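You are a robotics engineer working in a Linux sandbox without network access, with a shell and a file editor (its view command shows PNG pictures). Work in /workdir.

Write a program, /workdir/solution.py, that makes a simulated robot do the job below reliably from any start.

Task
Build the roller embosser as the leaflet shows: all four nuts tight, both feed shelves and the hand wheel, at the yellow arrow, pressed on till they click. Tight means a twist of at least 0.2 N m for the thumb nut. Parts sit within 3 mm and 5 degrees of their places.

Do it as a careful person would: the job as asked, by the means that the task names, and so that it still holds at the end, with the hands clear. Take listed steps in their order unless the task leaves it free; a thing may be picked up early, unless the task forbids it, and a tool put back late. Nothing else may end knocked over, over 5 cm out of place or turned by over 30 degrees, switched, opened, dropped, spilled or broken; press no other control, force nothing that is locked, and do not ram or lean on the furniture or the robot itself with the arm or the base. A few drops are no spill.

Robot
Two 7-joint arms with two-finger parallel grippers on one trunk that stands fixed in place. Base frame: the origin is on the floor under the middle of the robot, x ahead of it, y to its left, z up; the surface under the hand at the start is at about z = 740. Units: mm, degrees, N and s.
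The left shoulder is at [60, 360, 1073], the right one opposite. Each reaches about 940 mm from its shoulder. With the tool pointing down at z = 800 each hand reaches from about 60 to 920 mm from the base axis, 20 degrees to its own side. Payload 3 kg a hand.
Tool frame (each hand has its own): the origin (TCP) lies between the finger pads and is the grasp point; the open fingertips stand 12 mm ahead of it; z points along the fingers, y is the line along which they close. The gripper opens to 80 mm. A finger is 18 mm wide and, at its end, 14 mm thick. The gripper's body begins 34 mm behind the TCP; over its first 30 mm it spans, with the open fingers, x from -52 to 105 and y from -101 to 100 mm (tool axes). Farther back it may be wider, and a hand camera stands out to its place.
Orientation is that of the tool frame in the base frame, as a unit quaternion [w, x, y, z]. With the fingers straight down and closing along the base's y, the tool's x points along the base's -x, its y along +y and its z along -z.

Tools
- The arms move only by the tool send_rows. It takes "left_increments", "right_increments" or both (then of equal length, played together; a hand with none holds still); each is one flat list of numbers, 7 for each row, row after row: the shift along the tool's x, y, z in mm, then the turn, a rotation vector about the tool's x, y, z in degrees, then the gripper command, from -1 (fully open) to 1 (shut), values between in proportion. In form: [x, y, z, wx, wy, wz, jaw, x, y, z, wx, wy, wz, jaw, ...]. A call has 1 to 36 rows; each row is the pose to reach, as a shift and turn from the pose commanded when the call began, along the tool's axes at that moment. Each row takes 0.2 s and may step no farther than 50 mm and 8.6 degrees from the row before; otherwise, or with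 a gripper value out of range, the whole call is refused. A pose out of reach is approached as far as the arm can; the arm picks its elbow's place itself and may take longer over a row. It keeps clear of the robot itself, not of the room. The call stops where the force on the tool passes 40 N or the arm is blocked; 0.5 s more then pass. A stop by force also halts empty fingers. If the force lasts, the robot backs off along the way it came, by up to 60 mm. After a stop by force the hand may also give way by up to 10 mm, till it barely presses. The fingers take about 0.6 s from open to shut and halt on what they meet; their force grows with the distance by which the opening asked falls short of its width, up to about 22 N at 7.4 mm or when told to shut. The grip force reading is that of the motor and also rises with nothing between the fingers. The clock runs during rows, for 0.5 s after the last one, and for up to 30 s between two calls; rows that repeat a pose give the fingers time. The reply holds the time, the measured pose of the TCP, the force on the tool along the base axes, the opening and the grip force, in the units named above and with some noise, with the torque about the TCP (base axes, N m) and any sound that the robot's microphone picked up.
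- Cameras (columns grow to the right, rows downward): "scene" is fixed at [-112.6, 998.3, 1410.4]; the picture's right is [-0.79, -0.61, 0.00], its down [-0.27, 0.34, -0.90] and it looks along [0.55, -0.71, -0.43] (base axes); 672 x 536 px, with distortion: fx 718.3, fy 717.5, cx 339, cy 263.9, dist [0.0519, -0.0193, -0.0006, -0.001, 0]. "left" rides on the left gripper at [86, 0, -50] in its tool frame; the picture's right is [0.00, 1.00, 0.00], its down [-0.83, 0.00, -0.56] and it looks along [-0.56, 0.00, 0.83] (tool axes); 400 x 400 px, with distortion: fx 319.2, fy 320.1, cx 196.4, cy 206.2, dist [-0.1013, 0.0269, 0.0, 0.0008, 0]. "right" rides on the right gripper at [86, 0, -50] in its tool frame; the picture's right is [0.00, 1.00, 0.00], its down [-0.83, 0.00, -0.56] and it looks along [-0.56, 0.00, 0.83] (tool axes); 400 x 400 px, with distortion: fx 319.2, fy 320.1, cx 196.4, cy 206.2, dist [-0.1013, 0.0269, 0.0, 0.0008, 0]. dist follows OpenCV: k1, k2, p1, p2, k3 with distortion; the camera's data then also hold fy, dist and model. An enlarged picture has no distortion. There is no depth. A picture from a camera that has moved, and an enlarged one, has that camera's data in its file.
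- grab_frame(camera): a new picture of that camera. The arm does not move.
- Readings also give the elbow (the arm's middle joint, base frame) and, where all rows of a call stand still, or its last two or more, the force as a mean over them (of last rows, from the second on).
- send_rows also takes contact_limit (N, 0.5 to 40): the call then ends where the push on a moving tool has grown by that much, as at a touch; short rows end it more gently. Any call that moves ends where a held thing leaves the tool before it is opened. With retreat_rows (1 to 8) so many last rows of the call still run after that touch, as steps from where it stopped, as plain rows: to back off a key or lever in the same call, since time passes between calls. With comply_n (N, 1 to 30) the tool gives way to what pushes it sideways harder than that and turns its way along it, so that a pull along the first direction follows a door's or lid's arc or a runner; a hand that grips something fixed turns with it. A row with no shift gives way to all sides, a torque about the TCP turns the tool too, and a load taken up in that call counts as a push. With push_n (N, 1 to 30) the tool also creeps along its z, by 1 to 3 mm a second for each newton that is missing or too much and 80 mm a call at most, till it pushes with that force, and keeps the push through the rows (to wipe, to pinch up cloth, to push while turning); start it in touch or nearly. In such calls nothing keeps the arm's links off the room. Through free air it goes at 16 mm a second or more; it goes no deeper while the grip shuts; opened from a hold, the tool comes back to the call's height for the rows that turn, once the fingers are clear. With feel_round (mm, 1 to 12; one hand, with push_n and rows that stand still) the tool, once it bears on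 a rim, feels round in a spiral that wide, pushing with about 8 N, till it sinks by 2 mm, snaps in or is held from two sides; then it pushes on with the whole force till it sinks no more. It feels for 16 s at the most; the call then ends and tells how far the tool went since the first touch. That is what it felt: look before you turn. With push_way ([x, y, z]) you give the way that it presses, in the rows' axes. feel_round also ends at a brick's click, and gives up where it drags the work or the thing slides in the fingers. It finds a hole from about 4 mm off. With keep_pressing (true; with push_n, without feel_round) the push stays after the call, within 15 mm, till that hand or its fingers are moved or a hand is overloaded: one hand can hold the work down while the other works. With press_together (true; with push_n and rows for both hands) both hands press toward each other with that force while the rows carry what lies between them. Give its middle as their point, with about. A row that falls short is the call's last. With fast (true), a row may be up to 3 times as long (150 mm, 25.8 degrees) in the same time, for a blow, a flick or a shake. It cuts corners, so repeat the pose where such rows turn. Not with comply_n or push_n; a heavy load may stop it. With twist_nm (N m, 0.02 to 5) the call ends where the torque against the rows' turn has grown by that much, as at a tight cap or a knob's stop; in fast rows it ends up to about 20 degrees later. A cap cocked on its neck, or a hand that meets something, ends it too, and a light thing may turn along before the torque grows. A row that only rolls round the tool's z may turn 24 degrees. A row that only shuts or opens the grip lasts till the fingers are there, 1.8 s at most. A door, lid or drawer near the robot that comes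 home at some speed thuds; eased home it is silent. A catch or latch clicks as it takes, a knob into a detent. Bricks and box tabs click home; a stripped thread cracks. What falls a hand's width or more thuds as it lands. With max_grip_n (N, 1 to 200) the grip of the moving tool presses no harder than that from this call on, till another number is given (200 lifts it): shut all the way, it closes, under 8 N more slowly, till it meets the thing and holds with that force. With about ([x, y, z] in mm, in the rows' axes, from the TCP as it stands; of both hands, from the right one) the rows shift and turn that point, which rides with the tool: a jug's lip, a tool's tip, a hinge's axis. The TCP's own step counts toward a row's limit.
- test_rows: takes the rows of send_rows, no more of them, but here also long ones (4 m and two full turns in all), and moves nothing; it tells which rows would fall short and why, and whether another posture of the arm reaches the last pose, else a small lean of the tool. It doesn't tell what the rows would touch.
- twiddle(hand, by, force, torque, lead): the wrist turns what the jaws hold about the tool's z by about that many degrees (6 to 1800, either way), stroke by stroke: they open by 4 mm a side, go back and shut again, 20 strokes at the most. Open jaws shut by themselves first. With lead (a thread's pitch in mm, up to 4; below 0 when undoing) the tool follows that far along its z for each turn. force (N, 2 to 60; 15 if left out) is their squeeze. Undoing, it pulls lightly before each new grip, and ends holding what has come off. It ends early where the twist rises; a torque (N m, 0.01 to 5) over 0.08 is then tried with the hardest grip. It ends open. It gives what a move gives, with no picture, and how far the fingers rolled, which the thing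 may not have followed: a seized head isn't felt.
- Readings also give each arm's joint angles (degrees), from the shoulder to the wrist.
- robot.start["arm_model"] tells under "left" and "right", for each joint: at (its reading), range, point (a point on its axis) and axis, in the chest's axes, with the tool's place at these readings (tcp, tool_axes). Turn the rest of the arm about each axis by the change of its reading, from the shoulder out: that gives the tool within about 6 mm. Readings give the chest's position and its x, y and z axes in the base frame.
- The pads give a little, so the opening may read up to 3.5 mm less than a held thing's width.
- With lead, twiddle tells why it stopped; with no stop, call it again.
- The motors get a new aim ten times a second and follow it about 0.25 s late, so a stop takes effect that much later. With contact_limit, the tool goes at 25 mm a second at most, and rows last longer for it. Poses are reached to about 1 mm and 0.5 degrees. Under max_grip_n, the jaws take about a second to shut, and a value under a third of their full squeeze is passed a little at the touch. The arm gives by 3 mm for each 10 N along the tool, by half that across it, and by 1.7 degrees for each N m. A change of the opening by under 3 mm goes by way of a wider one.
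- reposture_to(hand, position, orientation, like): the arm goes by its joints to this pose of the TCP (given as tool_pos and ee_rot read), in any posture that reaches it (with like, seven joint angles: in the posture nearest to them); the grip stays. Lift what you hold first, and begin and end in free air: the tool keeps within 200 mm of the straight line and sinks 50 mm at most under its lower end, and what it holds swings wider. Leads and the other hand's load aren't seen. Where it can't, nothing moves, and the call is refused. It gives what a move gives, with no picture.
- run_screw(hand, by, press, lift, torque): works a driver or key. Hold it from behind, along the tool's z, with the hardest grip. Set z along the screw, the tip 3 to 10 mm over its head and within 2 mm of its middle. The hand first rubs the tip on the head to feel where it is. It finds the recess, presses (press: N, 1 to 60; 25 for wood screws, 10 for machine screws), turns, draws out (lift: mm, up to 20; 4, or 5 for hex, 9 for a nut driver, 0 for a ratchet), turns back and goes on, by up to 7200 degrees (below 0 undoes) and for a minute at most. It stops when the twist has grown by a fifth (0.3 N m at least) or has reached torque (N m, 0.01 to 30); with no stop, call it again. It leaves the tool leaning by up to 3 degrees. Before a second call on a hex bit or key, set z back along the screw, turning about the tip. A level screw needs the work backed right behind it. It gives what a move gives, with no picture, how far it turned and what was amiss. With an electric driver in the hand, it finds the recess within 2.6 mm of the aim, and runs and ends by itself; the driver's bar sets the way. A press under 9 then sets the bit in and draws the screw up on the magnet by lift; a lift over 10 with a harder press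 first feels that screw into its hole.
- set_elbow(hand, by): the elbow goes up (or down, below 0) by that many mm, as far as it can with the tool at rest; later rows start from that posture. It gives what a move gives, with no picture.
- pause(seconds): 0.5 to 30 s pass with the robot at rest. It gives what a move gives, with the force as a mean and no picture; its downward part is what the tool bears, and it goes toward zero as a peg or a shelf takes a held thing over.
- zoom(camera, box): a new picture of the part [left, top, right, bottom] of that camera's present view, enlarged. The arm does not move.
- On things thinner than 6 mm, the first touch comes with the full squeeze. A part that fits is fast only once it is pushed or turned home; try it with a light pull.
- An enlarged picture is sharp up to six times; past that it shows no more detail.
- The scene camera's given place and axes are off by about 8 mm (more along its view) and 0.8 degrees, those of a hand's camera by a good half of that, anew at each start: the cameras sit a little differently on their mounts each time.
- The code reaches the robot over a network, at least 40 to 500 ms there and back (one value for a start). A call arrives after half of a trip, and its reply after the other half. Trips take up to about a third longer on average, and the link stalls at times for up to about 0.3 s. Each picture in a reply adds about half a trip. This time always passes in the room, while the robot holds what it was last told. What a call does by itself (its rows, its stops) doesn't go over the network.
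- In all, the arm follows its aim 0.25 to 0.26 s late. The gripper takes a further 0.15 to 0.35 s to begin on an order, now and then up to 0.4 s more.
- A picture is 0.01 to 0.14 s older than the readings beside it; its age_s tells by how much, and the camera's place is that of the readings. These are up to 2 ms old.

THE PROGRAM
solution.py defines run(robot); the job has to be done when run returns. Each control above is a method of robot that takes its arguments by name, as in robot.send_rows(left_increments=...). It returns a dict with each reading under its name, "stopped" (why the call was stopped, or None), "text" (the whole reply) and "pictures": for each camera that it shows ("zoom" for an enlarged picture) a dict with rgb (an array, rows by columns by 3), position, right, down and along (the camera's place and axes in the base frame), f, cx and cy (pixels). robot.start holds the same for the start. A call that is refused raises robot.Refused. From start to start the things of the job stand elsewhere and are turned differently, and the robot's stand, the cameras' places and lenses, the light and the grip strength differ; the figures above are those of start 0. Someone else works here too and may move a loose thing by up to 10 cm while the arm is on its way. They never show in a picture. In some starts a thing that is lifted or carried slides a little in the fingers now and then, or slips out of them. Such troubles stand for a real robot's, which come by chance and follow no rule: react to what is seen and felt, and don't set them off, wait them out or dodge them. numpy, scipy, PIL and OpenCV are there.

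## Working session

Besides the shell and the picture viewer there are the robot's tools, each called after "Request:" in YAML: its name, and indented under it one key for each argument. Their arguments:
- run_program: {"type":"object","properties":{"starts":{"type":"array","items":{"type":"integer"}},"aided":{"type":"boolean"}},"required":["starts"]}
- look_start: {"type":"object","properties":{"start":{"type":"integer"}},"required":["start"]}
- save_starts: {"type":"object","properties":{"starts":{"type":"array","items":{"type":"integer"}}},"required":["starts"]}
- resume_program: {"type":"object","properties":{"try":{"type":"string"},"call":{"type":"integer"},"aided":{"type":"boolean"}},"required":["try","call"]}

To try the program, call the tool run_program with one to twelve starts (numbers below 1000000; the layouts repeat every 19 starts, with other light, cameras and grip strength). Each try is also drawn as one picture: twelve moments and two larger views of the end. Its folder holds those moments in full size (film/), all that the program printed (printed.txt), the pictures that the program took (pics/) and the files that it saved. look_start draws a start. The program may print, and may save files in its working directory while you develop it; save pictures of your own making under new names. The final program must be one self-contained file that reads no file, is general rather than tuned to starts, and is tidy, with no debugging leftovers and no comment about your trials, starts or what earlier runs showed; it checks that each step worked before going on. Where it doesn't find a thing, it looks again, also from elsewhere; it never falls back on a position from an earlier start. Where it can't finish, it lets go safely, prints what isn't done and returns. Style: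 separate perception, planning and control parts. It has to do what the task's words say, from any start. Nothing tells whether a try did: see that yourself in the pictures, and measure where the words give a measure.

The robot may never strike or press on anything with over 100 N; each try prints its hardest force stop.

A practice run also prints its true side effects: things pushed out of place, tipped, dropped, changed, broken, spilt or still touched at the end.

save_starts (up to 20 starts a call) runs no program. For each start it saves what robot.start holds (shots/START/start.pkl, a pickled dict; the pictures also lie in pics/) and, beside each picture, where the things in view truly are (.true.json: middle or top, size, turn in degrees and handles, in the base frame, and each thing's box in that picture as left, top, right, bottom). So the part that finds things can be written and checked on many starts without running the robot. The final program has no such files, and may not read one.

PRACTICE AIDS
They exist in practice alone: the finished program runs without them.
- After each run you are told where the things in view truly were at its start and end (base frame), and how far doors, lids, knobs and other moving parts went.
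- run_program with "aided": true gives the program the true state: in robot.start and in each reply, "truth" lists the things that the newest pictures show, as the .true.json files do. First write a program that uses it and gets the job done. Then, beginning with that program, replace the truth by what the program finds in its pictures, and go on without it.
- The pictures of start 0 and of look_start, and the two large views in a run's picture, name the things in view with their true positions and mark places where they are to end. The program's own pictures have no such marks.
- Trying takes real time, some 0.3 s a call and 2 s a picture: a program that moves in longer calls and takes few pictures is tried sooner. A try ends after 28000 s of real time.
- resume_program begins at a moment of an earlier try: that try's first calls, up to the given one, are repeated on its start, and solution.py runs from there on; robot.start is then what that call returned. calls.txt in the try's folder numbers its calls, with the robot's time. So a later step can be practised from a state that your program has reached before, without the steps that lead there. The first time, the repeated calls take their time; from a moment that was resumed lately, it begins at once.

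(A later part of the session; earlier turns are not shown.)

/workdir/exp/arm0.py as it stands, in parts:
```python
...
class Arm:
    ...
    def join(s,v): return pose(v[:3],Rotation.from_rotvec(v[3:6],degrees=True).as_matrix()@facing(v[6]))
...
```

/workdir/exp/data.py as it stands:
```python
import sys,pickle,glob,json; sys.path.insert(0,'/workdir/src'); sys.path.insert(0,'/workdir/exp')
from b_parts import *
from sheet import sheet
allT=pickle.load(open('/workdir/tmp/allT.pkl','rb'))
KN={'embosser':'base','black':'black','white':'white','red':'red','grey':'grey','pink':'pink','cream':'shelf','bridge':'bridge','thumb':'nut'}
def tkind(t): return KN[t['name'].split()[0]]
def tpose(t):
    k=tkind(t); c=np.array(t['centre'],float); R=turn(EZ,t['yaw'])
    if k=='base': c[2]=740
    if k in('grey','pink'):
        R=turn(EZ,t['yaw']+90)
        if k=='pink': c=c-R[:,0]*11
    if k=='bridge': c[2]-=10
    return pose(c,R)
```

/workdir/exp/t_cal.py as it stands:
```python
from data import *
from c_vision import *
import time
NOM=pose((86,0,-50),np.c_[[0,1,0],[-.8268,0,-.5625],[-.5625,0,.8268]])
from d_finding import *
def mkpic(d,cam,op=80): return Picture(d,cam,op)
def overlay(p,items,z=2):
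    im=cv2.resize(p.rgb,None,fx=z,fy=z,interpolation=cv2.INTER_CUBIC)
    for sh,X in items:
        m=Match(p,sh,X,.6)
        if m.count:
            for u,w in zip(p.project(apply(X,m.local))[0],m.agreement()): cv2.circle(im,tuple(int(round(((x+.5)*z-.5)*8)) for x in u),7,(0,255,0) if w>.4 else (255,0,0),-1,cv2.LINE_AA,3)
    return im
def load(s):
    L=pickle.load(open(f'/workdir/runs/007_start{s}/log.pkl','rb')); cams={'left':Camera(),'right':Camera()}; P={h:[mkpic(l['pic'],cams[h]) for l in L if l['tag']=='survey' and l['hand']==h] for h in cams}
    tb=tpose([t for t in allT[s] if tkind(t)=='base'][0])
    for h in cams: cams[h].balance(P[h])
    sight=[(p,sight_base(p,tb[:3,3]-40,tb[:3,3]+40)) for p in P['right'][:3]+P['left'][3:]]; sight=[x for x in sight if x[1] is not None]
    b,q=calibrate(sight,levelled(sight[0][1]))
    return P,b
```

```bash
cd /workdir; cat src/e_planning.py; cat exp/t_plan.py
```

```text
from d_finding import *  # module

# ======================================================================
# Planning: reach, clearance, viewpoints, grasps and places to set down
# ======================================================================

DOWN = np.diag([-1.0, 1.0, -1.0])
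SKYLINE = TABLE_Z + 125
STANDOFF = 45.0


def facing(yaw, tilt=0.0):
    """The tool pointing down, turned by yaw, its camera lowered by tilt."""
    return turn(EZ, yaw) @ turn(EY, tilt) @ DOWN


def raised(T, rise):
    return shifted(T, rise * EZ)


def backed(tool, distance):
    return shifted(tool, -distance * tool[:3, 2])


class Reach:
    """The measures of one arm, for judging tool poses and for the ways between them."""

    UPPER_ARM, FOREARM, WRIST_OFFSET, WRIST_TO_TCP = 326.6, 392.8, 88.0, 207.0

    def __init__(self, sign):
        self.sign, self.shoulder = sign, np.array([60.0, 360.0 * sign, 1073.0])

    def posture(self, tools):
        """With the elbow up: shoulder-to-wrist distance, and the wrist's twist, bend and roll."""
        x, z = tools[..., :3, 0], tools[..., :3, 2]
        flange = tools[..., :3, 3] - self.WRIST_TO_TCP * z - self.shoulder
        radial = unit(flange * (1, 1, 0))
        out = unit(radial - z * dot(radial, z)[..., None])
        for _ in range(3):
            wrist = flange - self.WRIST_OFFSET * out
            span = np.linalg.norm(wrist, axis=-1)
            spread = (self.FOREARM ** 2 + span ** 2 - self.UPPER_ARM ** 2) / (2 * self.FOREARM * span)
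            slope = (np.arcsin(wrist[..., 2] / span) - np.arccos(spread.clip(-1, 1)) - 0.21)[..., None]
            forearm = unit(wrist * (1, 1, 0)) * np.cos(slope) + EZ * np.sin(slope)
            out = unit(forearm - z * dot(forearm, z)[..., None])
            out = out * np.where(dot(out, radial) < 0, -1, 1)[..., None]
        twist = angle(np.cross(out, z), np.cross(EZ, radial))
        bend = np.degrees(np.arctan2(dot(forearm, out), dot(forearm, z)))
        roll = self.sign * np.degrees(np.arctan2(dot(np.cross(out, x), z), -dot(out, x)))
        return span, twist, bend, (roll + 225) % 360 - 225

    def strain(self, tools):
        """How awkward tool poses are for the arm; infinite where it can't take them."""
        span, twist, bend, roll = self.posture(tools)
        cost = (np.maximum(span - 640, 0) / 35) ** 2 + (np.maximum(320 - span, 0) / 45) ** 2
        cost = cost + (twist / 60) ** 2 + (np.maximum(25 - bend, 0) / 25) ** 2
        cost = cost + (np.abs(roll + 45) / 130) ** 4 + (np.maximum(np.abs(roll + 45) - 135, 0) / 12) ** 2
        return np.where((span < 712) & (span > 235) & (bend > -22) & (np.abs(roll + 45) < 157), cost, np.inf)

    def chart(self, tool):
        """Position, lean and yaw of a pose; the yaw is counted the way the wrist can turn."""
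        lean = swing(-EZ, tool[:3, 2])
        yaw = heading(-lean.T @ tool[:3, 0])
        near = heading(tool[:3, 3] - self.shoulder) + self.sign * self.posture(tool)[3]
        return np.r_[tool[:3, 3], rotvec(lean), near + (yaw - near + 180) % 360 - 180]

    def steps(self, poses, stride, degrees=8.2):
        """The way through a list of poses, from the first one on, in steps of limited size."""
        way = []
        for a, b in itertools.pairwise(map(self.chart, poses)):
            d = b - a
            n = int(np.ceil(max(np.linalg.norm(d[:3]) / stride, (np.linalg.norm(d[3:6]) + abs(d[6])) / degrees, 1e-3)))
            for v in a + np.outer(np.arange(1, n + 1) / n, d):
                way.append(pose(v[:3], Rotation.from_rotvec(v[3:6], degrees=True).as_matrix() @ facing(v[6])))
        return way


def clearance(shape, place, things):
    """Room to spare between a shape and the table and things; below zero it comes too near."""
    points = apply(place, shape.cloud)
    room = points[:, 2].min() - TABLE_Z - 1.2
    low, high = points.min(0) - 25, points.max(0) + 25
    for thing in things:
        theirs = apply(thing.place, thing.shape.cloud)
        if (theirs.min(0) < high).all() and (theirs.max(0) > low).all():
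            near = min(thing.shape.distance(apply(inverse(thing.place), points)),
                       shape.distance(apply(inverse(place), theirs)))
            room = min(room, near - {"leaflet": 14.0, "board": 1.2}.get(thing.kind, 2.0))
    return room


def hand_clear(tools, opening, things):
    return all(clearance(hand_shape(round(opening)), tool, things) > 0 for tool in tools)


def lowest(shape, places):
    """The height of a shape's lowest corner, for one pose or many."""
    corners = np.vstack([s.corners for s in shape.solids])
    return (places[..., 2, :3] @ corners.T).min(-1) + places[..., 2, 3]


def aloft(tool, load=None):
    """The pose lifted, if need be, till the hand and its load pass over the machine."""
    bottom = lowest(hand_shape(80), tool)
    if load is not None:
        bottom = min(bottom, lowest(SHAPES[load[0]], tool @ load[1]))
    return raised(tool, max(0.0, SKYLINE + 14 - bottom))


def route(reach, start, goal, things, load=None):
    """Poses that lead up from the start and across to above the goal, or None.
    A load is the kind of a held part and its pose in the tool frame."""
    a, b = aloft(start, load), aloft(goal, load)
    middle = reach.steps([a, b], 20)
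    middle = middle[len(middle) // 2]
    tall = [t for t in things if t.kind == "leaflet"]
    for detour in (None, (0, 0, 50), (-90, 0, 30), (90, 0, 30), (-180, 0, 60), (170, 0, 60)):
        way = [a, b] if detour is None else [a, aloft(shifted(middle, detour), load), b]
        samples = reach.steps(way, 30, 15)[:-1]
        bodies = [(hand_shape(80), T) for T in samples] + [(SHAPES[load[0]], T @ load[1]) for T in samples if load]
        if all(lowest(s, T) > SKYLINE + 4 and clearance(s, T, tall) > -6 for s, T in bodies):
            if all(225 < reach.posture(T)[0] < 716 for T in samples):
                return way
    return None


def viewpoint(target, distance, yaw, tilt):
    R = facing(yaw, tilt)
    return pose(target - R @ (MOUNT[:3, 3] + distance * MOUNT[:3, 2]), R)


def viewpoints(reach, target, distance, tilt, yaw, things):
    """Tool poses from which the camera sees a target freely, as (cost, pose), the best first."""
    options = []
    for more, turned, lean in itertools.product((0, 40, 90), range(-180, 180, 20), (0, -15, 12, -30)):
        tool = viewpoint(target, distance + more, yaw + turned, tilt + lean)
        options.append((float(reach.strain(tool)) + more / 40 + abs(turned) / 50 + abs(lean) / 12, tool))
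    blinds = [s for s in solids_of(things) if s.distance(target) > 5 and s.radius > 20]
    for cost, tool in sorted((o for o in options if o[0] < np.inf), key=lambda o: o[0]):
        eye = (tool @ MOUNT)[:3, 3]
        if lowest(hand_shape(80), tool) > SKYLINE + 8 and hand_clear([tool], 80, things):
            if not any(s.hides(eye, target[None], skin=-4)[0] for s in blinds):
                yield cost, tool


# Ways to grip: the part's axis that the fingers close along, the width there, the points
# gripped, and how far short of them the TCP stays. Parts are fitted with the first grip.
def along(axis, places, centre=ORIGIN):
    return [centre + np.asarray(axis) * p for p in places]


GRIPS = {
    "black": [(EX, 20, along(EY, (0, 14, -14), 6 * EZ), (4,)), (EY, 74, [ORIGIN], (5, 9, 13)),
              (EZ, 36, along(EY, (15, -15)), (5,))],
    "white": [(EX, 20, along(EY, (0, 14, -14), 3 * EZ), (4,)), (EY, 74, [ORIGIN], (5, 9, 13)),
              (EZ, 30, along(EY, (15, -15)), (5,))],
    "red": [(EX, 20, along(EY, (0, 14, -14)), (8.3, 10.5)), (EY, 74, [ORIGIN], (8.3, 10.5, 13)),
            (EZ, 12, [ORIGIN], (5, 9))],
    "grey": [(EY, 30, along(EX, (0, 15, -15, 40, -40)), (1,))],
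    "pink": [(EY, 30, along(EX, (0, 15, -15, 40, -40)), (1,))],
    "shelf": [(EX, 6, along(EY, (15, -15, 0), np.array((46, 0, 27))), (8,)),
              (EX, 6, [(46, 8, 0), (46, -8, 0), (46, 0, -20), (46, 8, -20), (46, -8, -20)], (0, 5)),
              (EZ, 3, along(EY, (12, -12), 19.4 * EZ), (0,)), (EY, 50, along(EX, (0, 30), 19.4 * EZ), (5,))],
    "bridge": [(EY, 14, along(EX, (0, 18, -18), 14 * EZ), (6,)), (EZ, 8, along(EY, (22, -22)), (0,)),
               (EY, 74, [ORIGIN], (7,))],
    "nut": [(EY, 25.5, [2 * EZ], (5, 8)), (EZ, 16, [ORIGIN], (3,))],
    "wheel": [(EY, 54, [ORIGIN], (0, 6, 9)), (EX, 18, [ORIGIN], (8,))],
}
# How far the tool may lean from the vertical when a part is fitted, and how far it had best.
FITTING_LEANS = {"black": (21, 0), "white": (21, 0), "red": (21, 0), "grey": (11, 0), "pink": (11, 0),
                 "shelf": (11, 0), "bridge": (16, 0), "nut": (1, 0), "wheel": (46, 25)}
# How high over its seat a part is lined up, and from how high it may slide home by itself.
HOVER = {"black": 111, "white": 75, "red": 45, "grey": 36, "pink": 36, "shelf": 42, "bridge": 33, "nut": 24}
SLIDE = {"black": 84, "white": 48, "red": 18, "bridge": 6}


class Grasps:
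    """All the ways to hold one kind of part, as tool poses in the part's frame."""

    def __init__(self, kind):
        self.kind = kind
        rows = []
        for n, (axis, width, points, shorts) in enumerate(GRIPS[kind]):
            for (i, point), (j, short) in itertools.product(enumerate(points), enumerate(shorts)):
                for z, y in itertools.product(ring(ORIGIN, axis, 1, 72), (axis, -axis)):
                    tool = pose(point - short * z, np.column_stack([np.cross(y, z), y, z]))
                    rows.append((tool, width, n == 0, 0.8 * n + 0.3 * min(i, 3) + 0.6 * j + (width > 70)))
        self.tools, self.widths, self.usual, self.costs = map(np.array, zip(*rows))
        axis = EX if kind == "wheel" else EZ
        turns = {"pink": [0], "nut": range(0, 360, 15), "wheel": range(0, 360, 15)}.get(kind, [0, 180])
        self.symmetries = np.array([pose(R=turn(axis, a)) for a in turns])

    @functools.cache
    def possible(self, n):
        """Whether the fingers, just short of shut, and the hand keep off the rest of the part."""
        hand, part = hand_shape(round(self.widths[n] + 4)), SHAPES[self.kind]
        return min(hand.distance(apply(inverse(self.tools[n]), part.cloud)),
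                   part.distance(apply(self.tools[n], hand.cloud))) > 0.4


GRASPS = {kind: Grasps(kind) for kind in KIT}


class Transfer:
    """One arm takes a thing, whose pose counts as start, and brings it to the pose end."""

    def __init__(self, reach, thing, start, end, grasp, width, opening):
        self.reach, self.thing, self.start, self.end = reach, thing, start, end
        self.grasp, self.width, self.opening = grasp, width, opening
        self.load = (thing.kind, inverse(grasp))

    def poses(self):
        take, leave = self.start @ self.grasp, self.end @ self.grasp
        before = backed(take, STANDOFF)
        return [aloft(before), before, take, aloft(take, self.load), aloft(leave, self.load), leave]


def lean_of(tools):
    return angle(tools[..., :3, 2], -EZ)


def opening_for(take, width, things, thing):
    """The widest opening with which the hand gets to a grasp and up again, or None."""
    way = [backed(take, d) for d in (0, 15, 30, STANDOFF)]
    way += [raised(T, rise) for T in (take, way[-1]) for rise in (20, 50, 90)]
    for opening in dict.fromkeys(min(80, width + more) for more in (18, 12, 8)):
        if hand_clear(way, opening, things) and clearance(hand_shape(round(opening)), take, [thing]) > -1.5:
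            return opening
    return None


def transfers(thing, ends, end_costs, reaches, things, fitting):
    """Ways to bring a thing to one of the poses in ends, the easiest first."""
    kind, grasps = thing.kind, GRASPS[thing.kind]
    starts = thing.place @ grasps.symmetries
    takes, leaves = starts[:, None] @ grasps.tools, ends[:, None] @ grasps.tools
    most, best = FITTING_LEANS[kind] if fitting else (56, 0)
    take_costs = np.where(lean_of(takes) < 56, grasps.costs + (lean_of(takes) / 22) ** 2, np.inf)
    leave_costs = np.where((lean_of(leaves) < most) & (grasps.usual | (not fitting)),
                           end_costs[:, None] + (np.abs(lean_of(leaves) - best) / (8 if fitting else 22)) ** 2, np.inf)
    usable = np.isfinite(take_costs).any(0) & np.isfinite(leave_costs).any(0)
    options = []
    for reach in reaches:
        sides = []
        for tools, costs in ((takes, take_costs), (leaves, leave_costs)):
            costs = np.where(usable, costs, np.inf)
            live = np.isfinite(costs)
            low, high = tools[live], tools[live]
            high[:, 2, 3] = np.maximum(high[:, 2, 3], SKYLINE + 45)
            costs[live] += np.maximum(reach.strain(low), reach.strain(high))
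            costs[live] += np.where(lowest(hand_shape(40), low) > TABLE_Z + 1.2, 0, np.inf)
            sides.append(costs)
        for n in np.flatnonzero(usable):
            firsts, lasts = (np.argsort(c[:, n])[:min(12, np.isfinite(c[:, n]).sum())] for c in sides)
            options += [(sides[0][i, n] + sides[1][j, n], reach, n, i, j) for i in firsts for j in lasts]

    @functools.cache
    def opening(n, i):
        return opening_for(takes[i, n], grasps.widths[n], things, Thing(kind, starts[i])) if grasps.possible(n) else None

    @functools.cache
    def can_leave(n, j):
        tool = raised(leaves[j, n], SLIDE.get(kind, 0) * fitting)
        way = [raised(tool, rise) for rise in (0, 15, 40, 80)]
        way += [backed(tool, d) for d in (15, STANDOFF)] if kind != "wheel" or not fitting else []
        return hand_clear(way, min(80, grasps.widths[n] + 9), things)

    for cost, reach, n, i, j in sorted(options, key=lambda o: o[0])[:20000]:
        if opening(n, i) and can_leave(n, j):
            yield Transfer(reach, thing, starts[i], ends[j], grasps.tools[n], grasps.widths[n], opening(n, i))


def fittings(scene, thing, reaches):
    """Ways to bring a thing straight to one of its free seats."""
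    yaws = range(0, 360, 30) if thing.kind == "nut" else [0]
    ends = np.array([scene.base @ seat @ pose(R=turn(EZ, a)) for seat in scene.free_seats(thing.kind) for a in yaws])
    return transfers(thing, ends, np.zeros(len(ends)), reaches, scene.things(without=thing), fitting=True)


def free_spots(scene, thing, radius):
    """Level places on the table or a board with room around them, as (cost, point)."""
    others = scene.things(without=thing)
    outline = ConvexHull(np.vstack([s.corners[:, :2] for s in solids_of(scene.things())])).equations
    grid = np.mgrid[300:800:15, -450:480:15, TABLE_Z + 4:TABLE_Z + 5].reshape(3, -1).T.astype(float)
    grid = grid[(grid[:, :2] @ outline[:, :2].T + outline[:, 2]).max(1) < -radius - 15]
    room = np.full(len(grid), 130.0)
    for other in others + scene.cradles:
        local = np.abs(apply(inverse(other.place), grid))
        if other.kind == "board":
            outside = (local[:, :2] - (155, 125)).max(1)
            room[np.abs(outside) < radius + 8] = 0
            grid[outside < 0, 2] = TABLE_Z + BOARD_THICKNESS + 4
        else:
            cloud = apply(other.place, other.shape.cloud)
            apart = np.linalg.norm(grid[:, None, :2] - cloud[::4, :2], axis=2).min(1)
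            apart[other.shape.solids[0].distance(apply(inverse(other.place), grid)) < 0] = 0
            room = np.minimum(room, apart - radius - 0.4 * min(cloud[:, 2].max() - TABLE_Z, 100))
    spots = []
    while len(spots) < 8 and room.max() > 8:
        i = room.argmax()
        spots.append((40 / (room[i] + 10), grid[i] - 4 * EZ))
        room[np.linalg.norm(grid - grid[i], axis=1) < 70] = 0
    return spots


def resting_poses(scene, thing, up):
    """Poses, and their costs, in which a thing can be set down with one axis of its own upward."""
    shape, level = thing.shape, swing(up, EZ)
    radius = np.linalg.norm((shape.cloud @ level.T)[:, :2], axis=1).max()
    ends, costs = [], []
    for (cost, spot), yaw in itertools.product(free_spots(scene, thing, radius), range(0, 360, 30)):
        for axis, askew in [(EX, 0)] + list(itertools.product((EX, EY), (7, -7, 14, -14))):
            end = pose(spot, turn(EZ, yaw) @ turn(axis, askew) @ level)
            ends.append(raised(end, spot[2] - lowest(shape, end)))
            costs.append(cost + abs(askew) / 4)
    return np.array(ends).reshape(-1, 4, 4), np.array(costs)


def stagings(scene, thing, reaches, righting=True):
    """Ways to set a thing down elsewhere: the usual way up if that can be done, else
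    a quarter turn nearer to that, else as it lies but with more room around it."""
    usual = RESTS[thing.kind][0][0]
    steady = [up for up, _ in RESTS[thing.kind] if np.abs(up).max() == 1]
    steady += [-up for up in steady if abs(up[2]) == 0 and thing.kind not in ("nut", "wheel")]
    present = min(steady, key=lambda up: angle(up, thing.place[2, :3]))
    ups = [present]
    if righting:
        nearer = [up for up in steady if 1 < angle(up, usual) < angle(thing.place[2, :3], usual) - 45]
        ups = [usual] + nearer[:2] + [present] * (angle(present, usual) > 1)
    for up in ups:
        ends, costs = resting_poses(scene, thing, up)
        if len(ends):
            costs += np.min([np.linalg.norm(ends[:, :2, 3] - scene.base[:2, 3], axis=1) / 400], axis=0)
            yield from itertools.islice(transfers(thing, ends, costs, reaches, scene.things(without=thing), False), 12)
from data import *
import d_finding; d_finding.note=lambda *a:None
from e_planning import *
import time
RE=[Reach(1),Reach(-1)]
st=pickle.load(open('/workdir/shots/8/start.pkl','rb'))
for r,h in zip(RE,('left','right')):
    w,x,y,z=st[h+'_ee_rot']; print(np.round(r.posture(pose(st[h+'_tool_pos'],Rotation.from_quat([x,y,z,w]).as_matrix())),1),st[h+'_joint angles'])
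from t_cal import load
for s in (0,2,6,14):
    P,b=load(s); pics=P['left']+P['right']; sc=Scene(); sc.base=b
    try: sc.furniture,sc.loose=pickle.load(open(f'/workdir/tmp/scene{s}.pkl','rb'))
    except FileNotFoundError:
        sc.furniture=find({'leaflet':1,'board':2},pics,(230,-560),(950,560),sc.things()); sc.loose=find(KIT,pics,(230,-560),(950,560),sc.things()); pickle.dump((sc.furniture,sc.loose),open(f'/workdir/tmp/scene{s}.pkl','wb'))
    sc.cradles=[t for t in sc.loose if t.kind in('grey','pink','wheel')]
    print(s,[(k.kind[0],round(k.score,2),k.middle[:2].round().tolist()) for k in sc.furniture])
    for k in KIT:
        for th in [t for t in sc.loose if t.kind==k]:
            t=time.time(); p=next(fittings(sc,th,RE),None); how='fit'
            if p is None: p=next(stagings(sc,th,RE),None); how='stage'
            if p is None: print('  ',k,'NONE',th.middle.round(),round(time.time()-t,1))
            elif how=='stage' or lean_of(p.start@p.grasp)>12 or time.time()-t>2: print('  ',k,how,p.reach.sign,th.middle.round(),'tilt',int(angle(th.place[:3,2],EZ)),'w',p.width,p.opening,'lean',int(lean_of(p.start@p.grasp)),int(lean_of(p.end@p.grasp)),p.end[:3,3].round(),int(angle(p.end[:3,2],EZ)),round(time.time()-t,1))
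            sc.loose.remove(th); sc.fitted.append((k,sc.free_seats(k)[0] if how=='stage' else pose((inverse(b)@p.end)[:3,3])))
```

```bash
cd /workdir; cat exp/arm0.py; cat exp/t_cal.py exp/data.py; ls exp tmp runs; cat solution.py | tail -120
```

```text
DOWN=np.diag([-1.,1,-1])
def facing(yaw,tilt=0): return turn(EZ,yaw)@turn(EY,tilt)@DOWN
class Arm:
    def __init__(s,robot,side):
        s.robot,s.side=robot,side; s.sign=1 if side=='left' else -1; s.shoulder=np.array([60,360*s.sign,1073.]); s.read(robot.start); s.aim=s.tool; s.jaw=1-max(0,min(80,s.width))/40 if s.width>70 else (1 if robot.start[side+'_grip_force']>10 else 1-s.width/40)
    def read(s,r):
        w,x,y,z=r[s.side+'_ee_rot']; s.tool=pose(r[s.side+'_tool_pos'],Rotation.from_quat([x,y,z,w]).as_matrix()); s.width=r[s.side+'_width']; s.r=r
    def brief(s):
        r,h=s.r,s.side
        return f"t{r['clock']} {r[h+'_tool_pos']} F{r[h+'_wrist_force']} T{r[h+'_torque']} w{r[h+'_width']} g{r[h+'_grip_force']} {str(r.get('stopped'))[:70]} " + ' | '.join(l for l in r['text'].split('\n') if not l.startswith(('left','right','chest','clock','stopped','stops so far: 0')))[:300]
    def split(s,T):
        lean=swing(-EZ,T[:3,2]); yaw=heading(-(lean.T@T[:3,0])); az=heading(T[:3,3]-s.shoulder)
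        roll=(s.sign*(yaw-az)+225)%360-225
        return np.r_[T[:3,3],rotvec(lean),az+s.sign*roll]
    def join(s,v): return pose(v[:3],Rotation.from_rotvec(v[3:6],degrees=True).as_matrix()@facing(v[6]))
    def steps(s,goals,step):
        out=[]; a=s.split(s.aim)
        for g in goals:
            b=s.split(g); d=b-a; n=int(max(1,np.ceil(np.linalg.norm(d[:3])/step),np.ceil((np.linalg.norm(d[3:6])+abs(d[6]))/8.3)))
            out+=[s.join(a+d*i/n) for i in range(1,n+1)]; a=b
        return out
    def go(s,*goals,width=None,step=45,settle=2,**kw):
        if width is not None: s.jaw=1-width/40
        P=s.steps(goals,step); P+=[P[-1]]*settle
        while P:
            c,P=P[:36],P[36:]; inv=inverse(s.aim)
            rows=[float(x) for T in c for x in (*(inv@T)[:3,3],*rotvec((inv@T)[:3,:3]),s.jaw)]
            r=s.robot.send_rows(**{s.side+'_increments':rows},**kw); s.read(r); s.aim=c[-1]
            if r['stopped'] or 'push_n' in kw or 'comply_n' in kw: s.aim=s.tool; return r['stopped']
    def still(s):
        for i in range(4):
            T=s.tool; s.read(s.robot.send_rows(**{s.side+'_increments':[0,0,0,0,0,0,s.jaw]}))
            if gap(T,s.tool)[0]<.3: break
        d=gap(s.aim,s.tool); s.aim=between(s.aim,s.tool,.3 if d[0]<2 and d[1]<1.5 else 1); return d[0]<2
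    def fine(s,*goals,**kw):
        s.go(*goals,**kw)
        if not s.still(): s.go(goals[-1]); s.still()
    def park(s):
        P=pose((420,520*s.sign,1100),DOWN); s.go(P,settle=0); s.call('reposture_to',hand=s.side,position=P[:3,3].tolist(),orientation=[0,0,1,0],like=[-24,-25,0,140,0,65,-24]); s.still()
    def best(s,yaw,p,per=180):
        az=heading(np.array(p)-s.shoulder); return near(yaw,az-45*s.sign,per)
    def grip(s,width,**kw):
        s.jaw=1-width/40; r=s.robot.send_rows(**{s.side+'_increments':[0,0,0,0,0,0,s.jaw]},**kw); s.read(r)
    def up(s,z=930): return s.go(shifted(s.aim,(0,0,z-s.aim[2,3])),settle=0)
    def call(s,name,**kw):
        r=getattr(s.robot,name)(**kw); s.read(r); s.aim=s.tool; return r
    def snap(s,box=None):
        return s.robot.zoom(camera=s.side,box=box) if box else s.robot.grab_frame(camera=s.side)
    def view(s,target,dist,yaw,tilt):
        R=facing(yaw,tilt); s.go(pose(np.array(target)-R@(np.array([86,0,-50])+np.array([-.5625,0,.8268])*dist),R),settle=3); return s.snap()
B=pose((584.9,13.4,740),turn(EZ,-89.07))
def near(y,ref=0,per=180): return (y-ref+per/2)%per-per/2+ref
def pick(a,p,yaw,op,R=None):
    T=pose(p,facing(yaw) if R is None else R)
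    a.up(); a.fine(shifted(T,(0,0,930-p[2])),shifted(T,(0,0,40)),width=op); a.go(T,step=15,contact_limit=10); a.grip(0); st=a.up(); print(' lifted',a.width,st,end=''); return a.width>2
def put(a,p,yaw,z0,op,lim=8):
    T=pose(apply(B,p),facing(yaw)); a.fine(shifted(T,(0,0,930-T[2,3])),shifted(T,(0,0,z0))); e=a.tool[:3,3]-T[:3,3]; n=[a.go(shifted(a.aim,(0,0,T[2,3]-a.aim[2,3])),step=3,contact_limit=12,comply_n=2) and float(a.tool[2,3]) for k in range(3) if a.tool[2,3]-T[2,3]>2]; print(' put',e.round(1),n,offset(T,a.tool)[:3].round(1),np.degrees(offset(T,a.tool)[3:]).round(1)); a.grip(op); a.up()
from data import *
from c_vision import *
import time
NOM=pose((86,0,-50),np.c_[[0,1,0],[-.8268,0,-.5625],[-.5625,0,.8268]])
from d_finding import *
def mkpic(d,cam,op=80): return Picture(d,cam,op)
def overlay(p,items,z=2):
    im=cv2.resize(p.rgb,None,fx=z,fy=z,interpolation=cv2.INTER_CUBIC)
    for sh,X in items:
        m=Match(p,sh,X,.6)
        if m.count:
            for u,w in zip(p.project(apply(X,m.local))[0],m.agreement()): cv2.circle(im,tuple(int(round(((x+.5)*z-.5)*8)) for x in u),7,(0,255,0) if w>.4 else (255,0,0),-1,cv2.LINE_AA,3)
    return im
def load(s):
    L=pickle.load(open(f'/workdir/runs/007_start{s}/log.pkl','rb')); cams={'left':Camera(),'right':Camera()}; P={h:[mkpic(l['pic'],cams[h]) for l in L if l['tag']=='survey' and l['hand']==h] for h in cams}
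    tb=tpose([t for t in allT[s] if tkind(t)=='base'][0])
    for h in cams: cams[h].balance(P[h])
    sight=[(p,sight_base(p,tb[:3,3]-40,tb[:3,3]+40)) for p in P['right'][:3]+P['left'][3:]]; sight=[x for x in sight if x[1] is not None]
    b,q=calibrate(sight,levelled(sight[0][1]))
    return P,b
import sys,pickle,glob,json; sys.path.insert(0,'/workdir/src'); sys.path.insert(0,'/workdir/exp')
from b_parts import *
from sheet import sheet
allT=pickle.load(open('/workdir/tmp/allT.pkl','rb'))
KN={'embosser':'base','black':'black','white':'white','red':'red','grey':'grey','pink':'pink','cream':'shelf','bridge':'bridge','thumb':'nut'}
def tkind(t): return KN[t['name'].split()[0]]
def tpose(t):
    k=tkind(t); c=np.array(t['centre'],float); R=turn(EZ,t['yaw'])
    if k=='base': c[2]=740
    if k in('grey','pink'):
        R=turn(EZ,t['yaw']+90)
        if k=='pink': c=c-R[:,0]*11
    if k=='bridge': c[2]-=10
    return pose(c,R)
exp:
arm0.py
colstat.py
data.py
fit0.py
lib0.py
lib1.py
m1.py
m2.py
m3.py
m4.py
m_base.py
m_chk.py
m_leaf.py
m_parts.py
m_parts2.py
sheet.py
t_cal.py
t_det.py
t_plan.py
t_v.py

runs:
002_start8
004_start8
005_start8
006_start8
007_start0
007_start14
007_start2
007_start6
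008_start8
009_start8
010_start8
011_start8
012_start8
013_start8
014_start8
015_start1
015_start4
016_start11
016_start4

tmp:
M8.pkl
allT.pkl
leaf0.png
leaf1.png
leaf2.png
s.png
s1.png
s2.png
sc0.png
sc12.png
sc18.png
sc6.png
scene0.pkl
                self.line(a, b)

    def cylinder(self, centre, axis, radius, span, rims=(0, 1)):
        centre = np.asarray(centre, float)
        self.solids.append(prism(centre, axis, radius, span))
        n = max(2, int(round((span[1] - span[0]) / self.pitch)))
        along = span[0] + (np.arange(n) + 0.5) / n * (span[1] - span[0])
        self.tubes.append((centre + np.outer(along, axis), axis, radius))
        for end in rims:
            self.circle(centre + axis * span[end], axis, radius)

    def edges(self, eye):
        """Edge points and tangents, with the outlines of cylinders as seen from eye."""
        points, tangents = [self.points], [self.tangents]
        for spine, axis, radius in self.tubes:
            out = eye - spine[0]
            out = out - axis * (out @ axis)
            c = min(radius / max(np.linalg.norm(out), 1e-9), 1.0)
            for side in (1, -1):
                rim = unit(out) * c + side * np.cross(axis, unit(out)) * np.sqrt(1 - c * c)
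                points.append(spine + radius * rim)
                tangents.append(np.broadcast_to(axis, spine.shape))
        return np.vstack(points), np.vstack(tangents)

    def visible_edges(self, eye):
        points, tangents = self.edges(eye)
        seen = np.ones(len(points), bool)
        for solid in self.solids:
            seen[seen] = ~solid.hides(eye, points[seen])
        return points[seen], tangents[seen]
DOWN=np.diag([-1.,1,-1])
def facing(yaw,tilt=0): return turn(EZ,yaw)@turn(EY,tilt)@DOWN
class Arm:
    def __init__(s,robot,side):
        s.robot,s.side=robot,side; s.sign=1 if side=='left' else -1; s.shoulder=np.array([60,360*s.sign,1073.]); s.read(robot.start); s.aim=s.tool; s.jaw=1-max(0,min(80,s.width))/40 if s.width>70 else (1 if robot.start[side+'_grip_force']>10 else 1-s.width/40)
    def read(s,r):
        w,x,y,z=r[s.side+'_ee_rot']; s.tool=pose(r[s.side+'_tool_pos'],Rotation.from_quat([x,y,z,w]).as_matrix()); s.width=r[s.side+'_width']; s.r=r
    def brief(s):
        r,h=s.r,s.side
        return f"t{r['clock']} {r[h+'_tool_pos']} F{r[h+'_wrist_force']} T{r[h+'_torque']} w{r[h+'_width']} g{r[h+'_grip_force']} {str(r.get('stopped'))[:70]} " + ' | '.join(l for l in r['text'].split('\n') if not l.startswith(('left','right','chest','clock','stopped','stops so far: 0')))[:300]
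    def split(s,T):
        lean=swing(-EZ,T[:3,2]); yaw=heading(-(lean.T@T[:3,0])); az=heading(T[:3,3]-s.shoulder)
        roll=(s.sign*(yaw-az)+225)%360-225
        return np.r_[T[:3,3],rotvec(lean),az+s.sign*roll]
    def join(s,v): return pose(v[:3],Rotation.from_rotvec(v[3:6],degrees=True).as_matrix()@facing(v[6]))
    def steps(s,goals,step):
        out=[]; a=s.split(s.aim)
        for g in goals:
            b=s.split(g); d=b-a; n=int(max(1,np.ceil(np.linalg.norm(d[:3])/step),np.ceil((np.linalg.norm(d[3:6])+abs(d[6]))/8.3)))
            out+=[s.join(a+d*i/n) for i in range(1,n+1)]; a=b
        return out
    def go(s,*goals,width=None,step=45,settle=2,**kw):
        if width is not None: s.jaw=1-width/40
        P=s.steps(goals,step); P+=[P[-1]]*settle
        while P:
            c,P=P[:36],P[36:]; inv=inverse(s.aim)
            rows=[float(x) for T in c for x in (*(inv@T)[:3,3],*rotvec((inv@T)[:3,:3]),s.jaw)]
            r=s.robot.send_rows(**{s.side+'_increments':rows},**kw); s.read(r); s.aim=c[-1]
            if r['stopped'] or 'push_n' in kw or 'comply_n' in kw: s.aim=s.tool; return r['stopped']
    def still(s):
        for i in range(4):
            T=s.tool; s.read(s.robot.send_rows(**{s.side+'_increments':[0,0,0,0,0,0,s.jaw]}))
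            if gap(T,s.tool)[0]<.3: break
        d=gap(s.aim,s.tool); s.aim=between(s.aim,s.tool,.3 if d[0]<2 and d[1]<1.5 else 1); return d[0]<2
    def fine(s,*goals,**kw):
        s.go(*goals,**kw)
        if not s.still(): s.go(goals[-1]); s.still()
    def park(s):
        P=pose((420,520*s.sign,1100),DOWN); s.go(P,settle=0); s.call('reposture_to',hand=s.side,position=P[:3,3].tolist(),orientation=[0,0,1,0],like=[-24,-25,0,140,0,65,-24]); s.still()
    def best(s,yaw,p,per=180):
        az=heading(np.array(p)-s.shoulder); return near(yaw,az-45*s.sign,per)
    def grip(s,width,**kw):
        s.jaw=1-width/40; r=s.robot.send_rows(**{s.side+'_increments':[0,0,0,0,0,0,s.jaw]},**kw); s.read(r)
    def up(s,z=930): return s.go(shifted(s.aim,(0,0,z-s.aim[2,3])),settle=0)
    def call(s,name,**kw):
        r=getattr(s.robot,name)(**kw); s.read(r); s.aim=s.tool; return r
    def snap(s,box=None):
        return s.robot.zoom(camera=s.side,box=box) if box else s.robot.grab_frame(camera=s.side)
    def view(s,target,dist,yaw,tilt):
        R=facing(yaw,tilt); s.go(pose(np.array(target)-R@(np.array([86,0,-50])+np.array([-.5625,0,.8268])*dist),R),settle=3); return s.snap()
B=pose((584.9,13.4,740),turn(EZ,-89.07))
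def near(y,ref=0,per=180): return (y-ref+per/2)%per-per/2+ref
def pick(a,p,yaw,op,R=None):
    T=pose(p,facing(yaw) if R is None else R)
    a.up(); a.fine(shifted(T,(0,0,930-p[2])),shifted(T,(0,0,40)),width=op); a.go(T,step=15,contact_limit=10); a.grip(0); st=a.up(); print(' lifted',a.width,st,end=''); return a.width>2
def put(a,p,yaw,z0,op,lim=8):
    T=pose(apply(B,p),facing(yaw)); a.fine(shifted(T,(0,0,930-T[2,3])),shifted(T,(0,0,z0))); e=a.tool[:3,3]-T[:3,3]; n=[a.go(shifted(a.aim,(0,0,T[2,3]-a.aim[2,3])),step=3,contact_limit=12,comply_n=2) and float(a.tool[2,3]) for k in range(3) if a.tool[2,3]-T[2,3]>2]; print(' put',e.round(1),n,offset(T,a.tool)[:3].round(1),np.degrees(offset(T,a.tool)[3:]).round(1)); a.grip(op); a.up()
def run(robot):
    L,R=Arm(robot,'left'),Arm(robot,'right'); global B
    T0=robot.start['truth']; get=lambda n,T=T0:[t for t in T if n in t['name']]
    b=get('base')[0]; B=pose((*b['centre'][:2],740),turn(EZ,b['yaw'])); by=b['yaw']
    R.park(); seen={}
    robot.grab_frame(camera='right')
    for bx in ([200,130,260,190],[400,220,470,290],[220,320,290,390]):
        for t in robot.zoom(camera='scene',box=bx)['truth']:
            if t['name'] not in seen and any(k in t['name'] for k in('board','leaf','wheel')): seen[t['name']]=t; print({k:v for k,v in t.items() if k!='box'})
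    def look(a,p,d=300):
        r=a.view([p[0],p[1],750],d,0,10)
        for t in r['truth']:
            if t['name'] not in seen and any(k in t['name'] for k in('board','leaf','wheel')): seen[t['name']]=t; print({k:v for k,v in t.items() if k!='box'})
        return r['truth']
    def block(name,i,h,X):
        p=get(name)[i]['centre']
        for k in range(3):
            t=min(get(name,look(L,p)),key=lambda t:np.hypot(t['centre'][0]-p[0],t['centre'][1]-p[1])); c=np.array(t['centre'])
            if pick(L,c+(0,0,h/2-8 if h>12 else 8),L.best(t['yaw']+90,c),40): break
            L.grip(60)
        put(L,(X,0,90 if h>12 else 104),L.best(by+90,B[:3,3]),48 if h>12 else 30,30)
    def roller(name,z):
        L.park(); t=get(name)[0]; c=np.array(t['centre'])+(0,0,3)-turn(EZ,t['yaw']+90)[:,0]*(11 if name=='pink' else 0); pick(R,c,t['yaw']+270,50); put(R,(0,0,z),by+180,30,44); R.park()
    block('foot',0,36,80); block('foot',1,36,-80); roller('grey',50.5); block('white',0,30,80); block('white',1,30,-80); roller('pink',81.5)
    L.park(); t=get('pink')[0]; w={'centre':np.array(t['centre'])+turn(EZ,t['yaw'])@(-77,-11,8)}
    W=pose(w['centre'],turn(EZ,t['yaw']+90)); G=pose((0,0,0),turn(EY,25)@facing(180)); T=W@G
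    R.fine(shifted(T,(0,0,160)),shifted(T,(0,0,50)),width=76); R.snap(); print(R.go(T,step=10,contact_limit=8)); R.grip(0); R.up(); print(R.width)
    T=B@pose((130,0,79))@G; R.fine(shifted(T,(0,0,110)),T)
    def st(): return [(t['centre'],t['yaw']) for t in R.snap()['truth'] if t['name'][:7] in('embosse','pink st','black h')]
    print(st()); R.go(B@pose((100,0,79))@G,step=2,contact_limit=4); R.still(); R.aim=R.tool
    for i in range(16):
        R.go(shifted(R.aim,-B[:3,0]*1.5),settle=2); r=R.r; print(apply(inverse(B),R.tool[:3,3]).round(1),(B[:3,:3].T@r['right_wrist_force']).round(1),[l for l in r['text'].split('\n') if 'heard' in l],end=';')
    print(st())
```

```bash
cd /workdir; sed -i 's/ups = \[usual\] + nearer\[:2\] + \[present\] \* (angle(present, usual) > 1)/ups = [usual] + nearer[:2] + ([present] if angle(present, usual) > 1 else [])/' src/e_planning.py; cd exp; time python t_plan.py
```

```text
[380.6   0.   56.5  18.1] [8.8, -20.2, 9.0, 143.6, 3.7, 56.4, 15.2]
[486.1   0.   62.6  19.2] [13.9, -4.8, 5.1, 122.3, 0.5, 62.5, 18.8]
0 [('b', 0.6, [590.0, -311.0]), ('b', 0.58, [585.0, 210.0]), ('l', 0.64, [821.0, -30.0])]
   shelf fit -1 [430.  87. 776.] tilt 13 w 6 24 lean 13 0 [538. -53. 783.] 0 0.5
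   nut NONE [620.  77. 751.] 13.2
   nut NONE [750. 117. 744.] 2.4
   wheel fit -1 [ 606. -310.  773.] tilt 1 w 54 72 lean 21 19 [ 572. -163.  819.] 0 0.7
2 [('b', 0.56, [485.0, 260.0]), ('b', 0.47, [480.0, -287.0]), ('l', 0.54, [713.0, -20.0])]
   black stage -1 [295. 344. 760.] tilt 0 w 74 80 lean 0 0 [480. 255. 766.] 0 2.0
   red stage -1 [647.  18. 746.] tilt 4 w 74 80 lean 9 4 [390. 255. 754.] 0 7.2
   red stage 1 [609. 427. 744.] tilt 3 w 74 80 lean 2 4 [555. 330. 754.] 0 3.7
   nut fit -1 [443. 176. 754.] tilt 4 w 25.5 43.5 lean 4 0 [516.  79. 852.] 0 2.4
   nut stage 1 [612. 227. 752.] tilt 15 w 25.5 43.5 lean 5 9 [540. 285. 756.] 0 4.6
   nut NONE [650. 159. 749.] 10.9
   wheel fit -1 [ 496. -287.  773.] tilt 0 w 54 72 lean 19 20 [ 489. -107.  819.] 0 0.5
6 [('b', 0.55, [583.0, -311.0]), ('b', 0.45, [583.0, 210.0]), ('l', 0.6, [782.0, -52.0])]
   red stage 1 [574. 444. 745.] tilt 6 w 74 80 lean 1 4 [570. 285. 754.] 0 11.0
   nut NONE [693.  66. 752.] 7.8
   wheel fit -1 [ 600. -310.  773.] tilt 1 w 54 72 lean 21 20 [605. -31. 819.] 0 0.1
14 [('b', 0.63, [485.0, 211.0]), ('b', 0.61, [486.0, -324.0]), ('l', 0.55, [713.0, -3.0])]
   white stage 1 [666. 114. 749.] tilt 86 w 74 80 lean 1 4 [555. 210. 758.] 89 11.0
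   nut stage -1 [661. -26. 747.] tilt 2 w 25.5 43.5 lean 3 4 [525. 165. 756.] 0 9.2
   wheel fit -1 [ 502. -324.  774.] tilt 1 w 54 72 lean 21 19 [ 494. -157.  819.] 0 1.0
real	5m45.053s
user	4m58.751s
sys	1m2.515s
```

View /workdir/start0/pics/000_scene.png

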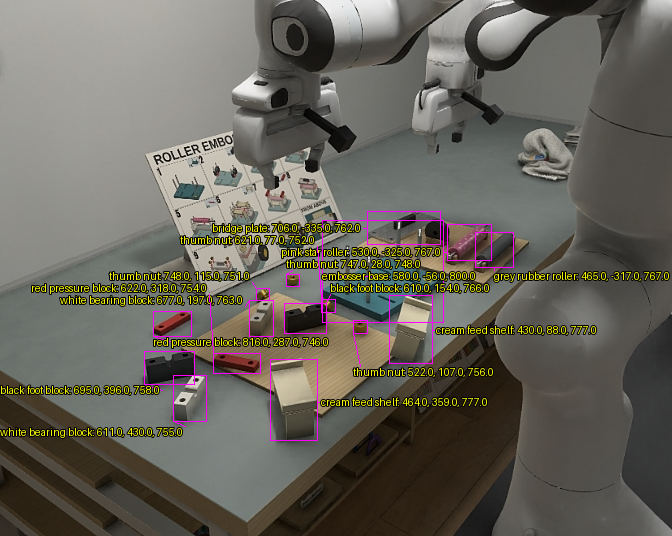

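```bash
cd /workdir/exp; cat > q.py <<'E'
from data import *
print(allT[0][0]); 
for s in range(19):
    out=[]
    for t in allT[s]:
        k=tkind(t)
        if k=='base': out.insert(0,f"B{t['centre'][:2]}y{t['yaw']}")
        elif k in('nut',) : out.append(f"n{[int(c) for c in t['centre']]}"+(str({a:b for a,b in t.items() if a not in('name','centre','box','yaw','size','top')}) if len(t)>5 else '')+(str(t['size']) if abs(t['size'][2]-16)>1.1 else ''))
    print(s,' '.join(out))
E
python q.py; cat t_v.py t_det.py
```

```text
{'name': 'embosser base', 'centre': [580.0, -56.0, 800.0], 'size': [200.0, 150.0, 121.0], 'yaw': -95.0, 'tilt': 0, 'foot_top_z': [740.0, 861.0], 'box': [217, 61, 409, 218]}
0 B[580.0, -56.0]y-95.0 n[748, 115, 751]{'tilt': 48, 'foot_top_z': [733.0, 769.0]} n[747, 28, 748]{'tilt': 0, 'foot_top_z': [740.0, 756.0]} n[621, 77, 752]{'tilt': 56, 'foot_top_z': [733.0, 770.0]} n[522, 107, 756]{'tilt': 0, 'foot_top_z': [748.0, 764.0]}
1 B[536.0, 10.0]y-89.0 n[668, 292, 756]{'tilt': 0, 'foot_top_z': [748.0, 764.0]} n[615, 190, 756]{'tilt': 0, 'foot_top_z': [748.0, 764.0]} n[539, 295, 756]{'tilt': 0, 'foot_top_z': [748.0, 764.0]} n[498, 147, 756]{'tilt': 0, 'foot_top_z': [748.0, 764.0]}
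2 B[490.0, 0.0]y-90.0 n[712, 294, 748]{'tilt': 0, 'foot_top_z': [740.0, 756.0]} n[650, 160, 749]{'tilt': 10, 'foot_top_z': [738.0, 760.0]} n[610, 228, 756]{'tilt': 0, 'foot_top_z': [748.0, 764.0]} n[442, 175, 756]{'tilt': 0, 'foot_top_z': [748.0, 764.0]}
3 B[441.0, -209.0]y-90.0 n[607, -144, 748]{'tilt': 0, 'foot_top_z': [740.0, 756.0]} n[580, -231, 748]{'tilt': 0, 'foot_top_z': [740.0, 756.0]} n[533, -30, 756]{'tilt': 0, 'foot_top_z': [748.0, 764.0]} n[392, -25, 756]{'tilt': 0, 'foot_top_z': [748.0, 764.0]}
4 B[490.0, -100.0]y-90.0 n[689, 211, 748]{'tilt': 0, 'foot_top_z': [740.0, 756.0]} n[620, 134, 756]{'tilt': 0, 'foot_top_z': [748.0, 764.0]} n[579, 78, 756]{'tilt': 0, 'foot_top_z': [748.0, 764.0]} n[442, 75, 756]{'tilt': 0, 'foot_top_z': [748.0, 764.0]}
5 B[490.0, -100.0]y-90.0 n[640, -44, 748]{'tilt': 0, 'foot_top_z': [740.0, 756.0]} n[584, 107, 756]{'tilt': 0, 'foot_top_z': [748.0, 764.0]} n[480, 90, 756]{'tilt': 0, 'foot_top_z': [748.0, 764.0]} n[444, 41, 756]{'tilt': 0, 'foot_top_z': [748.0, 764.0]}
6 B[503.0, -58.0]y15.0 n[726, 130, 756]{'tilt': 0, 'foot_top_z': [748.0, 764.0]} n[695, 67, 752]{'tilt': 90, 'foot_top_z': [735.0, 769.0]} n[598, 125, 756]{'tilt': 0, 'foot_top_z': [748.0, 764.0]} n[542, 125, 756]{'tilt': 0, 'foot_top_z': [748.0, 764.0]}
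7 B[448.0, -156.0]y-81.0 n[674, 77, 748]{'tilt': 0, 'foot_top_z': [740.0, 756.0]} n[562, 94, 756]{'tilt': 0, 'foot_top_z': [748.0, 764.0]} n[487, -5, 756]{'tilt': 0, 'foot_top_z': [748.0, 764.0]} n[455, 62, 756]{'tilt': 0, 'foot_top_z': [748.0, 764.0]}
8 B[585.0, 14.0]y-89.0 n[698, 162, 756]{'tilt': 0, 'foot_top_z': [748.0, 764.0]} n[648, 194, 756]{'tilt': 0, 'foot_top_z': [748.0, 764.0]} n[568, 172, 756]{'tilt': 0, 'foot_top_z': [748.0, 764.0]} n[504, 204, 756]{'tilt': 0, 'foot_top_z': [748.0, 764.0]}
9 B[440.0, 0.0]y-90.0 n[554, 194, 756]{'tilt': 0, 'foot_top_z': [748.0, 764.0]} n[476, 116, 752]{'tilt': 90, 'foot_top_z': [735.0, 769.0]} n[448, 175, 756]{'tilt': 0, 'foot_top_z': [748.0, 764.0]} n[324, 94, 748]{'tilt': 0, 'foot_top_z': [740.0, 756.0]}
10 B[493.0, -110.0]y158.0 n[650, 140, 756]{'tilt': 0, 'foot_top_z': [748.0, 764.0]} n[631, 27, 751]{'tilt': 45, 'foot_top_z': [736.0, 767.0]} n[548, 75, 756]{'tilt': 0, 'foot_top_z': [748.0, 764.0]} n[503, 50, 756]{'tilt': 0, 'foot_top_z': [748.0, 764.0]}
11 B[472.0, -105.0]y-90.0 n[634, 10, 748]{'tilt': 0, 'foot_top_z': [740.0, 756.0]} n[528, 14, 752]{'tilt': 90, 'foot_top_z': [735.0, 769.0]} n[501, 191, 756]{'tilt': 0, 'foot_top_z': [748.0, 764.0]} n[378, 141, 756]{'tilt': 0, 'foot_top_z': [748.0, 764.0]}
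12 B[581.0, -40.0]y-88.0 n[754, 92, 752]{'tilt': 90, 'foot_top_z': [735.0, 769.0]} n[665, 135, 756]{'tilt': 0, 'foot_top_z': [748.0, 764.0]} n[595, 160, 756]{'tilt': 0, 'foot_top_z': [748.0, 764.0]} n[572, 225, 756]{'tilt': 0, 'foot_top_z': [748.0, 764.0]}
13 B[550.0, -147.0]y76.0 n[799, 59, 751]{'tilt': 48, 'foot_top_z': [733.0, 769.0]} n[700, -114, 748]{'tilt': 0, 'foot_top_z': [740.0, 756.0]} n[611, 69, 756]{'tilt': 0, 'foot_top_z': [748.0, 764.0]} n[592, 25, 756]{'tilt': 0, 'foot_top_z': [748.0, 764.0]}
14 B[492.0, -51.0]y-90.0 n[660, -27, 748]{'tilt': 0, 'foot_top_z': [740.0, 756.0]} n[599, 92, 756]{'tilt': 0, 'foot_top_z': [748.0, 764.0]} n[456, 67, 752]{'tilt': 90, 'foot_top_z': [735.0, 769.0]} n[436, 189, 756]{'tilt': 0, 'foot_top_z': [748.0, 764.0]}
15 B[557.0, -76.0]y-177.0 n[754, 77, 752]{'tilt': 55, 'foot_top_z': [733.0, 770.0]} n[707, 151, 756]{'tilt': 0, 'foot_top_z': [748.0, 764.0]} n[648, 125, 756]{'tilt': 0, 'foot_top_z': [748.0, 764.0]} n[592, 125, 756]{'tilt': 0, 'foot_top_z': [748.0, 764.0]}
16 B[559.0, -53.0]y103.0 n[743, -63, 748]{'tilt': 0, 'foot_top_z': [740.0, 756.0]} n[666, 151, 756]{'tilt': 0, 'foot_top_z': [748.0, 764.0]} n[598, 125, 756]{'tilt': 0, 'foot_top_z': [748.0, 764.0]} n[517, 121, 756]{'tilt': 0, 'foot_top_z': [748.0, 764.0]}
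17 B[560.0, -42.0]y98.0 n[719, -61, 748]{'tilt': 0, 'foot_top_z': [740.0, 756.0]} n[593, 144, 756]{'tilt': 0, 'foot_top_z': [748.0, 764.0]} n[564, 212, 756]{'tilt': 0, 'foot_top_z': [748.0, 764.0]} n[526, 115, 756]{'tilt': 0, 'foot_top_z': [748.0, 764.0]}
18 B[553.0, -14.0]y-18.0 n[561, 175, 756]{'tilt': 0, 'foot_top_z': [748.0, 764.0]} n[520, 274, 756]{'tilt': 0, 'foot_top_z': [748.0, 764.0]} n[498, 175, 756]{'tilt': 0, 'foot_top_z': [748.0, 764.0]} n[452, 147, 756]{'tilt': 0, 'foot_top_z': [748.0, 764.0]}
from t_cal import *
from d_finding import *
def crop(p,th,size=130,out=330):
    u,d=p.project(th.middle[None]); u=u[0]; r=size/2*p.focal[0]/d[0]; z=out/2/r
    M=np.array([[z,0,out/2-z*u[0]],[0,z,out/2-z*u[1]]]); im=cv2.warpAffine(p.rgb,M,(out,out),flags=cv2.INTER_CUBIC); im=np.clip(im*(170/max(60,np.percentile(im,90))),0,255).astype(np.uint8)
    m=Match(p,th.shape,th.place,.6)
    if m.count:
        for q,w in zip(p.project(apply(th.place,m.local))[0],m.agreement()): cv2.circle(im,tuple(int(round(x*8)) for x in M@np.r_[q,1]),7,(0,255,0) if w>.4 else (255,0,0),-1,cv2.LINE_AA,3)
    cv2.putText(im,f'{th.kind} {th.score:.2f} {angle(th.place[:3,2],EZ):.0f}',(3,14),0,.5,(255,255,0),1); return im
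if __name__=='__main__':
    ims=[]
    for s,ks in ((2,(('black',0),('black',2),('wheel',0))),(14,(('black',1),('white',0),('white',1),('nut',3),('grey',0)))):
        P,b=load(s); pics=P['left']+P['right']; sw=Sweep(pics,(230,-560),(950,560)); U={}
        for k,i in ks:
            if k not in U:
                U[k]=[]
                for c in sorted(candidates(k,sw,pics,[Thing('base',b)],KIT[k]+2),key=lambda c:-c.score):
                    if all(np.linalg.norm(c.middle-u.middle)>15 for u in U[k]): U[k].append(c)
            c=U[k][i]; v=best_views(pics,c.middle); ims+=[crop(p,c,{'nut':60,'grey':210}.get(k,120)) for p in (v*2)[:2]]
    sheet(ims,4,'/workdir/tmp/s.png',330)
from t_cal import *
from d_finding import *
def report(s,F):
    out=[]
    for k in KIT:
        tr=[(tpose(x)[:3,3],x['tilt']) for x in allT[s] if tkind(x)==k]; o=[]
        for c in (f for f in F if f.kind==k):
            a=int(angle(c.place[:3,2],EZ))
            if tr:
                p,tl=min(tr,key=lambda x:np.linalg.norm(c.middle-x[0])); e=np.linalg.norm(c.middle-p); tl-=90*(k in('grey','pink'))
                o.append(f'{c.score:.2f}'+(f'!e{e:.0f}' if e>4 else '')+(f'!t{a}/{tl}' if abs(a-tl)>9 else ''))
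            else: o.append(f'{c.score:.2f}@{c.middle.round().astype(int).tolist()},{heading(c.place[:,0]):.0f}')
        out.append(k[:3]+' '+' '.join(o)+' MISSING'*(len(o)<KIT[k]))
    return '; '.join(out)
if __name__=='__main__':
  for s in (0,2,6,14):
    P,b=load(s); pics=P['left']+P['right']; t=time.time(); known=[Thing('base',b)]
    known+=find({'leaflet':1,'board':2},pics,(230,-560),(950,560),known); t1=time.time()-t
    F=find(KIT,pics,(230,-560),(950,560),known)
    print(s,round(t1),round(time.time()-t),[(k.kind[0],round(k.score,2),k.middle[:2].round().tolist()) for k in known[1:]],report(s,F))
```

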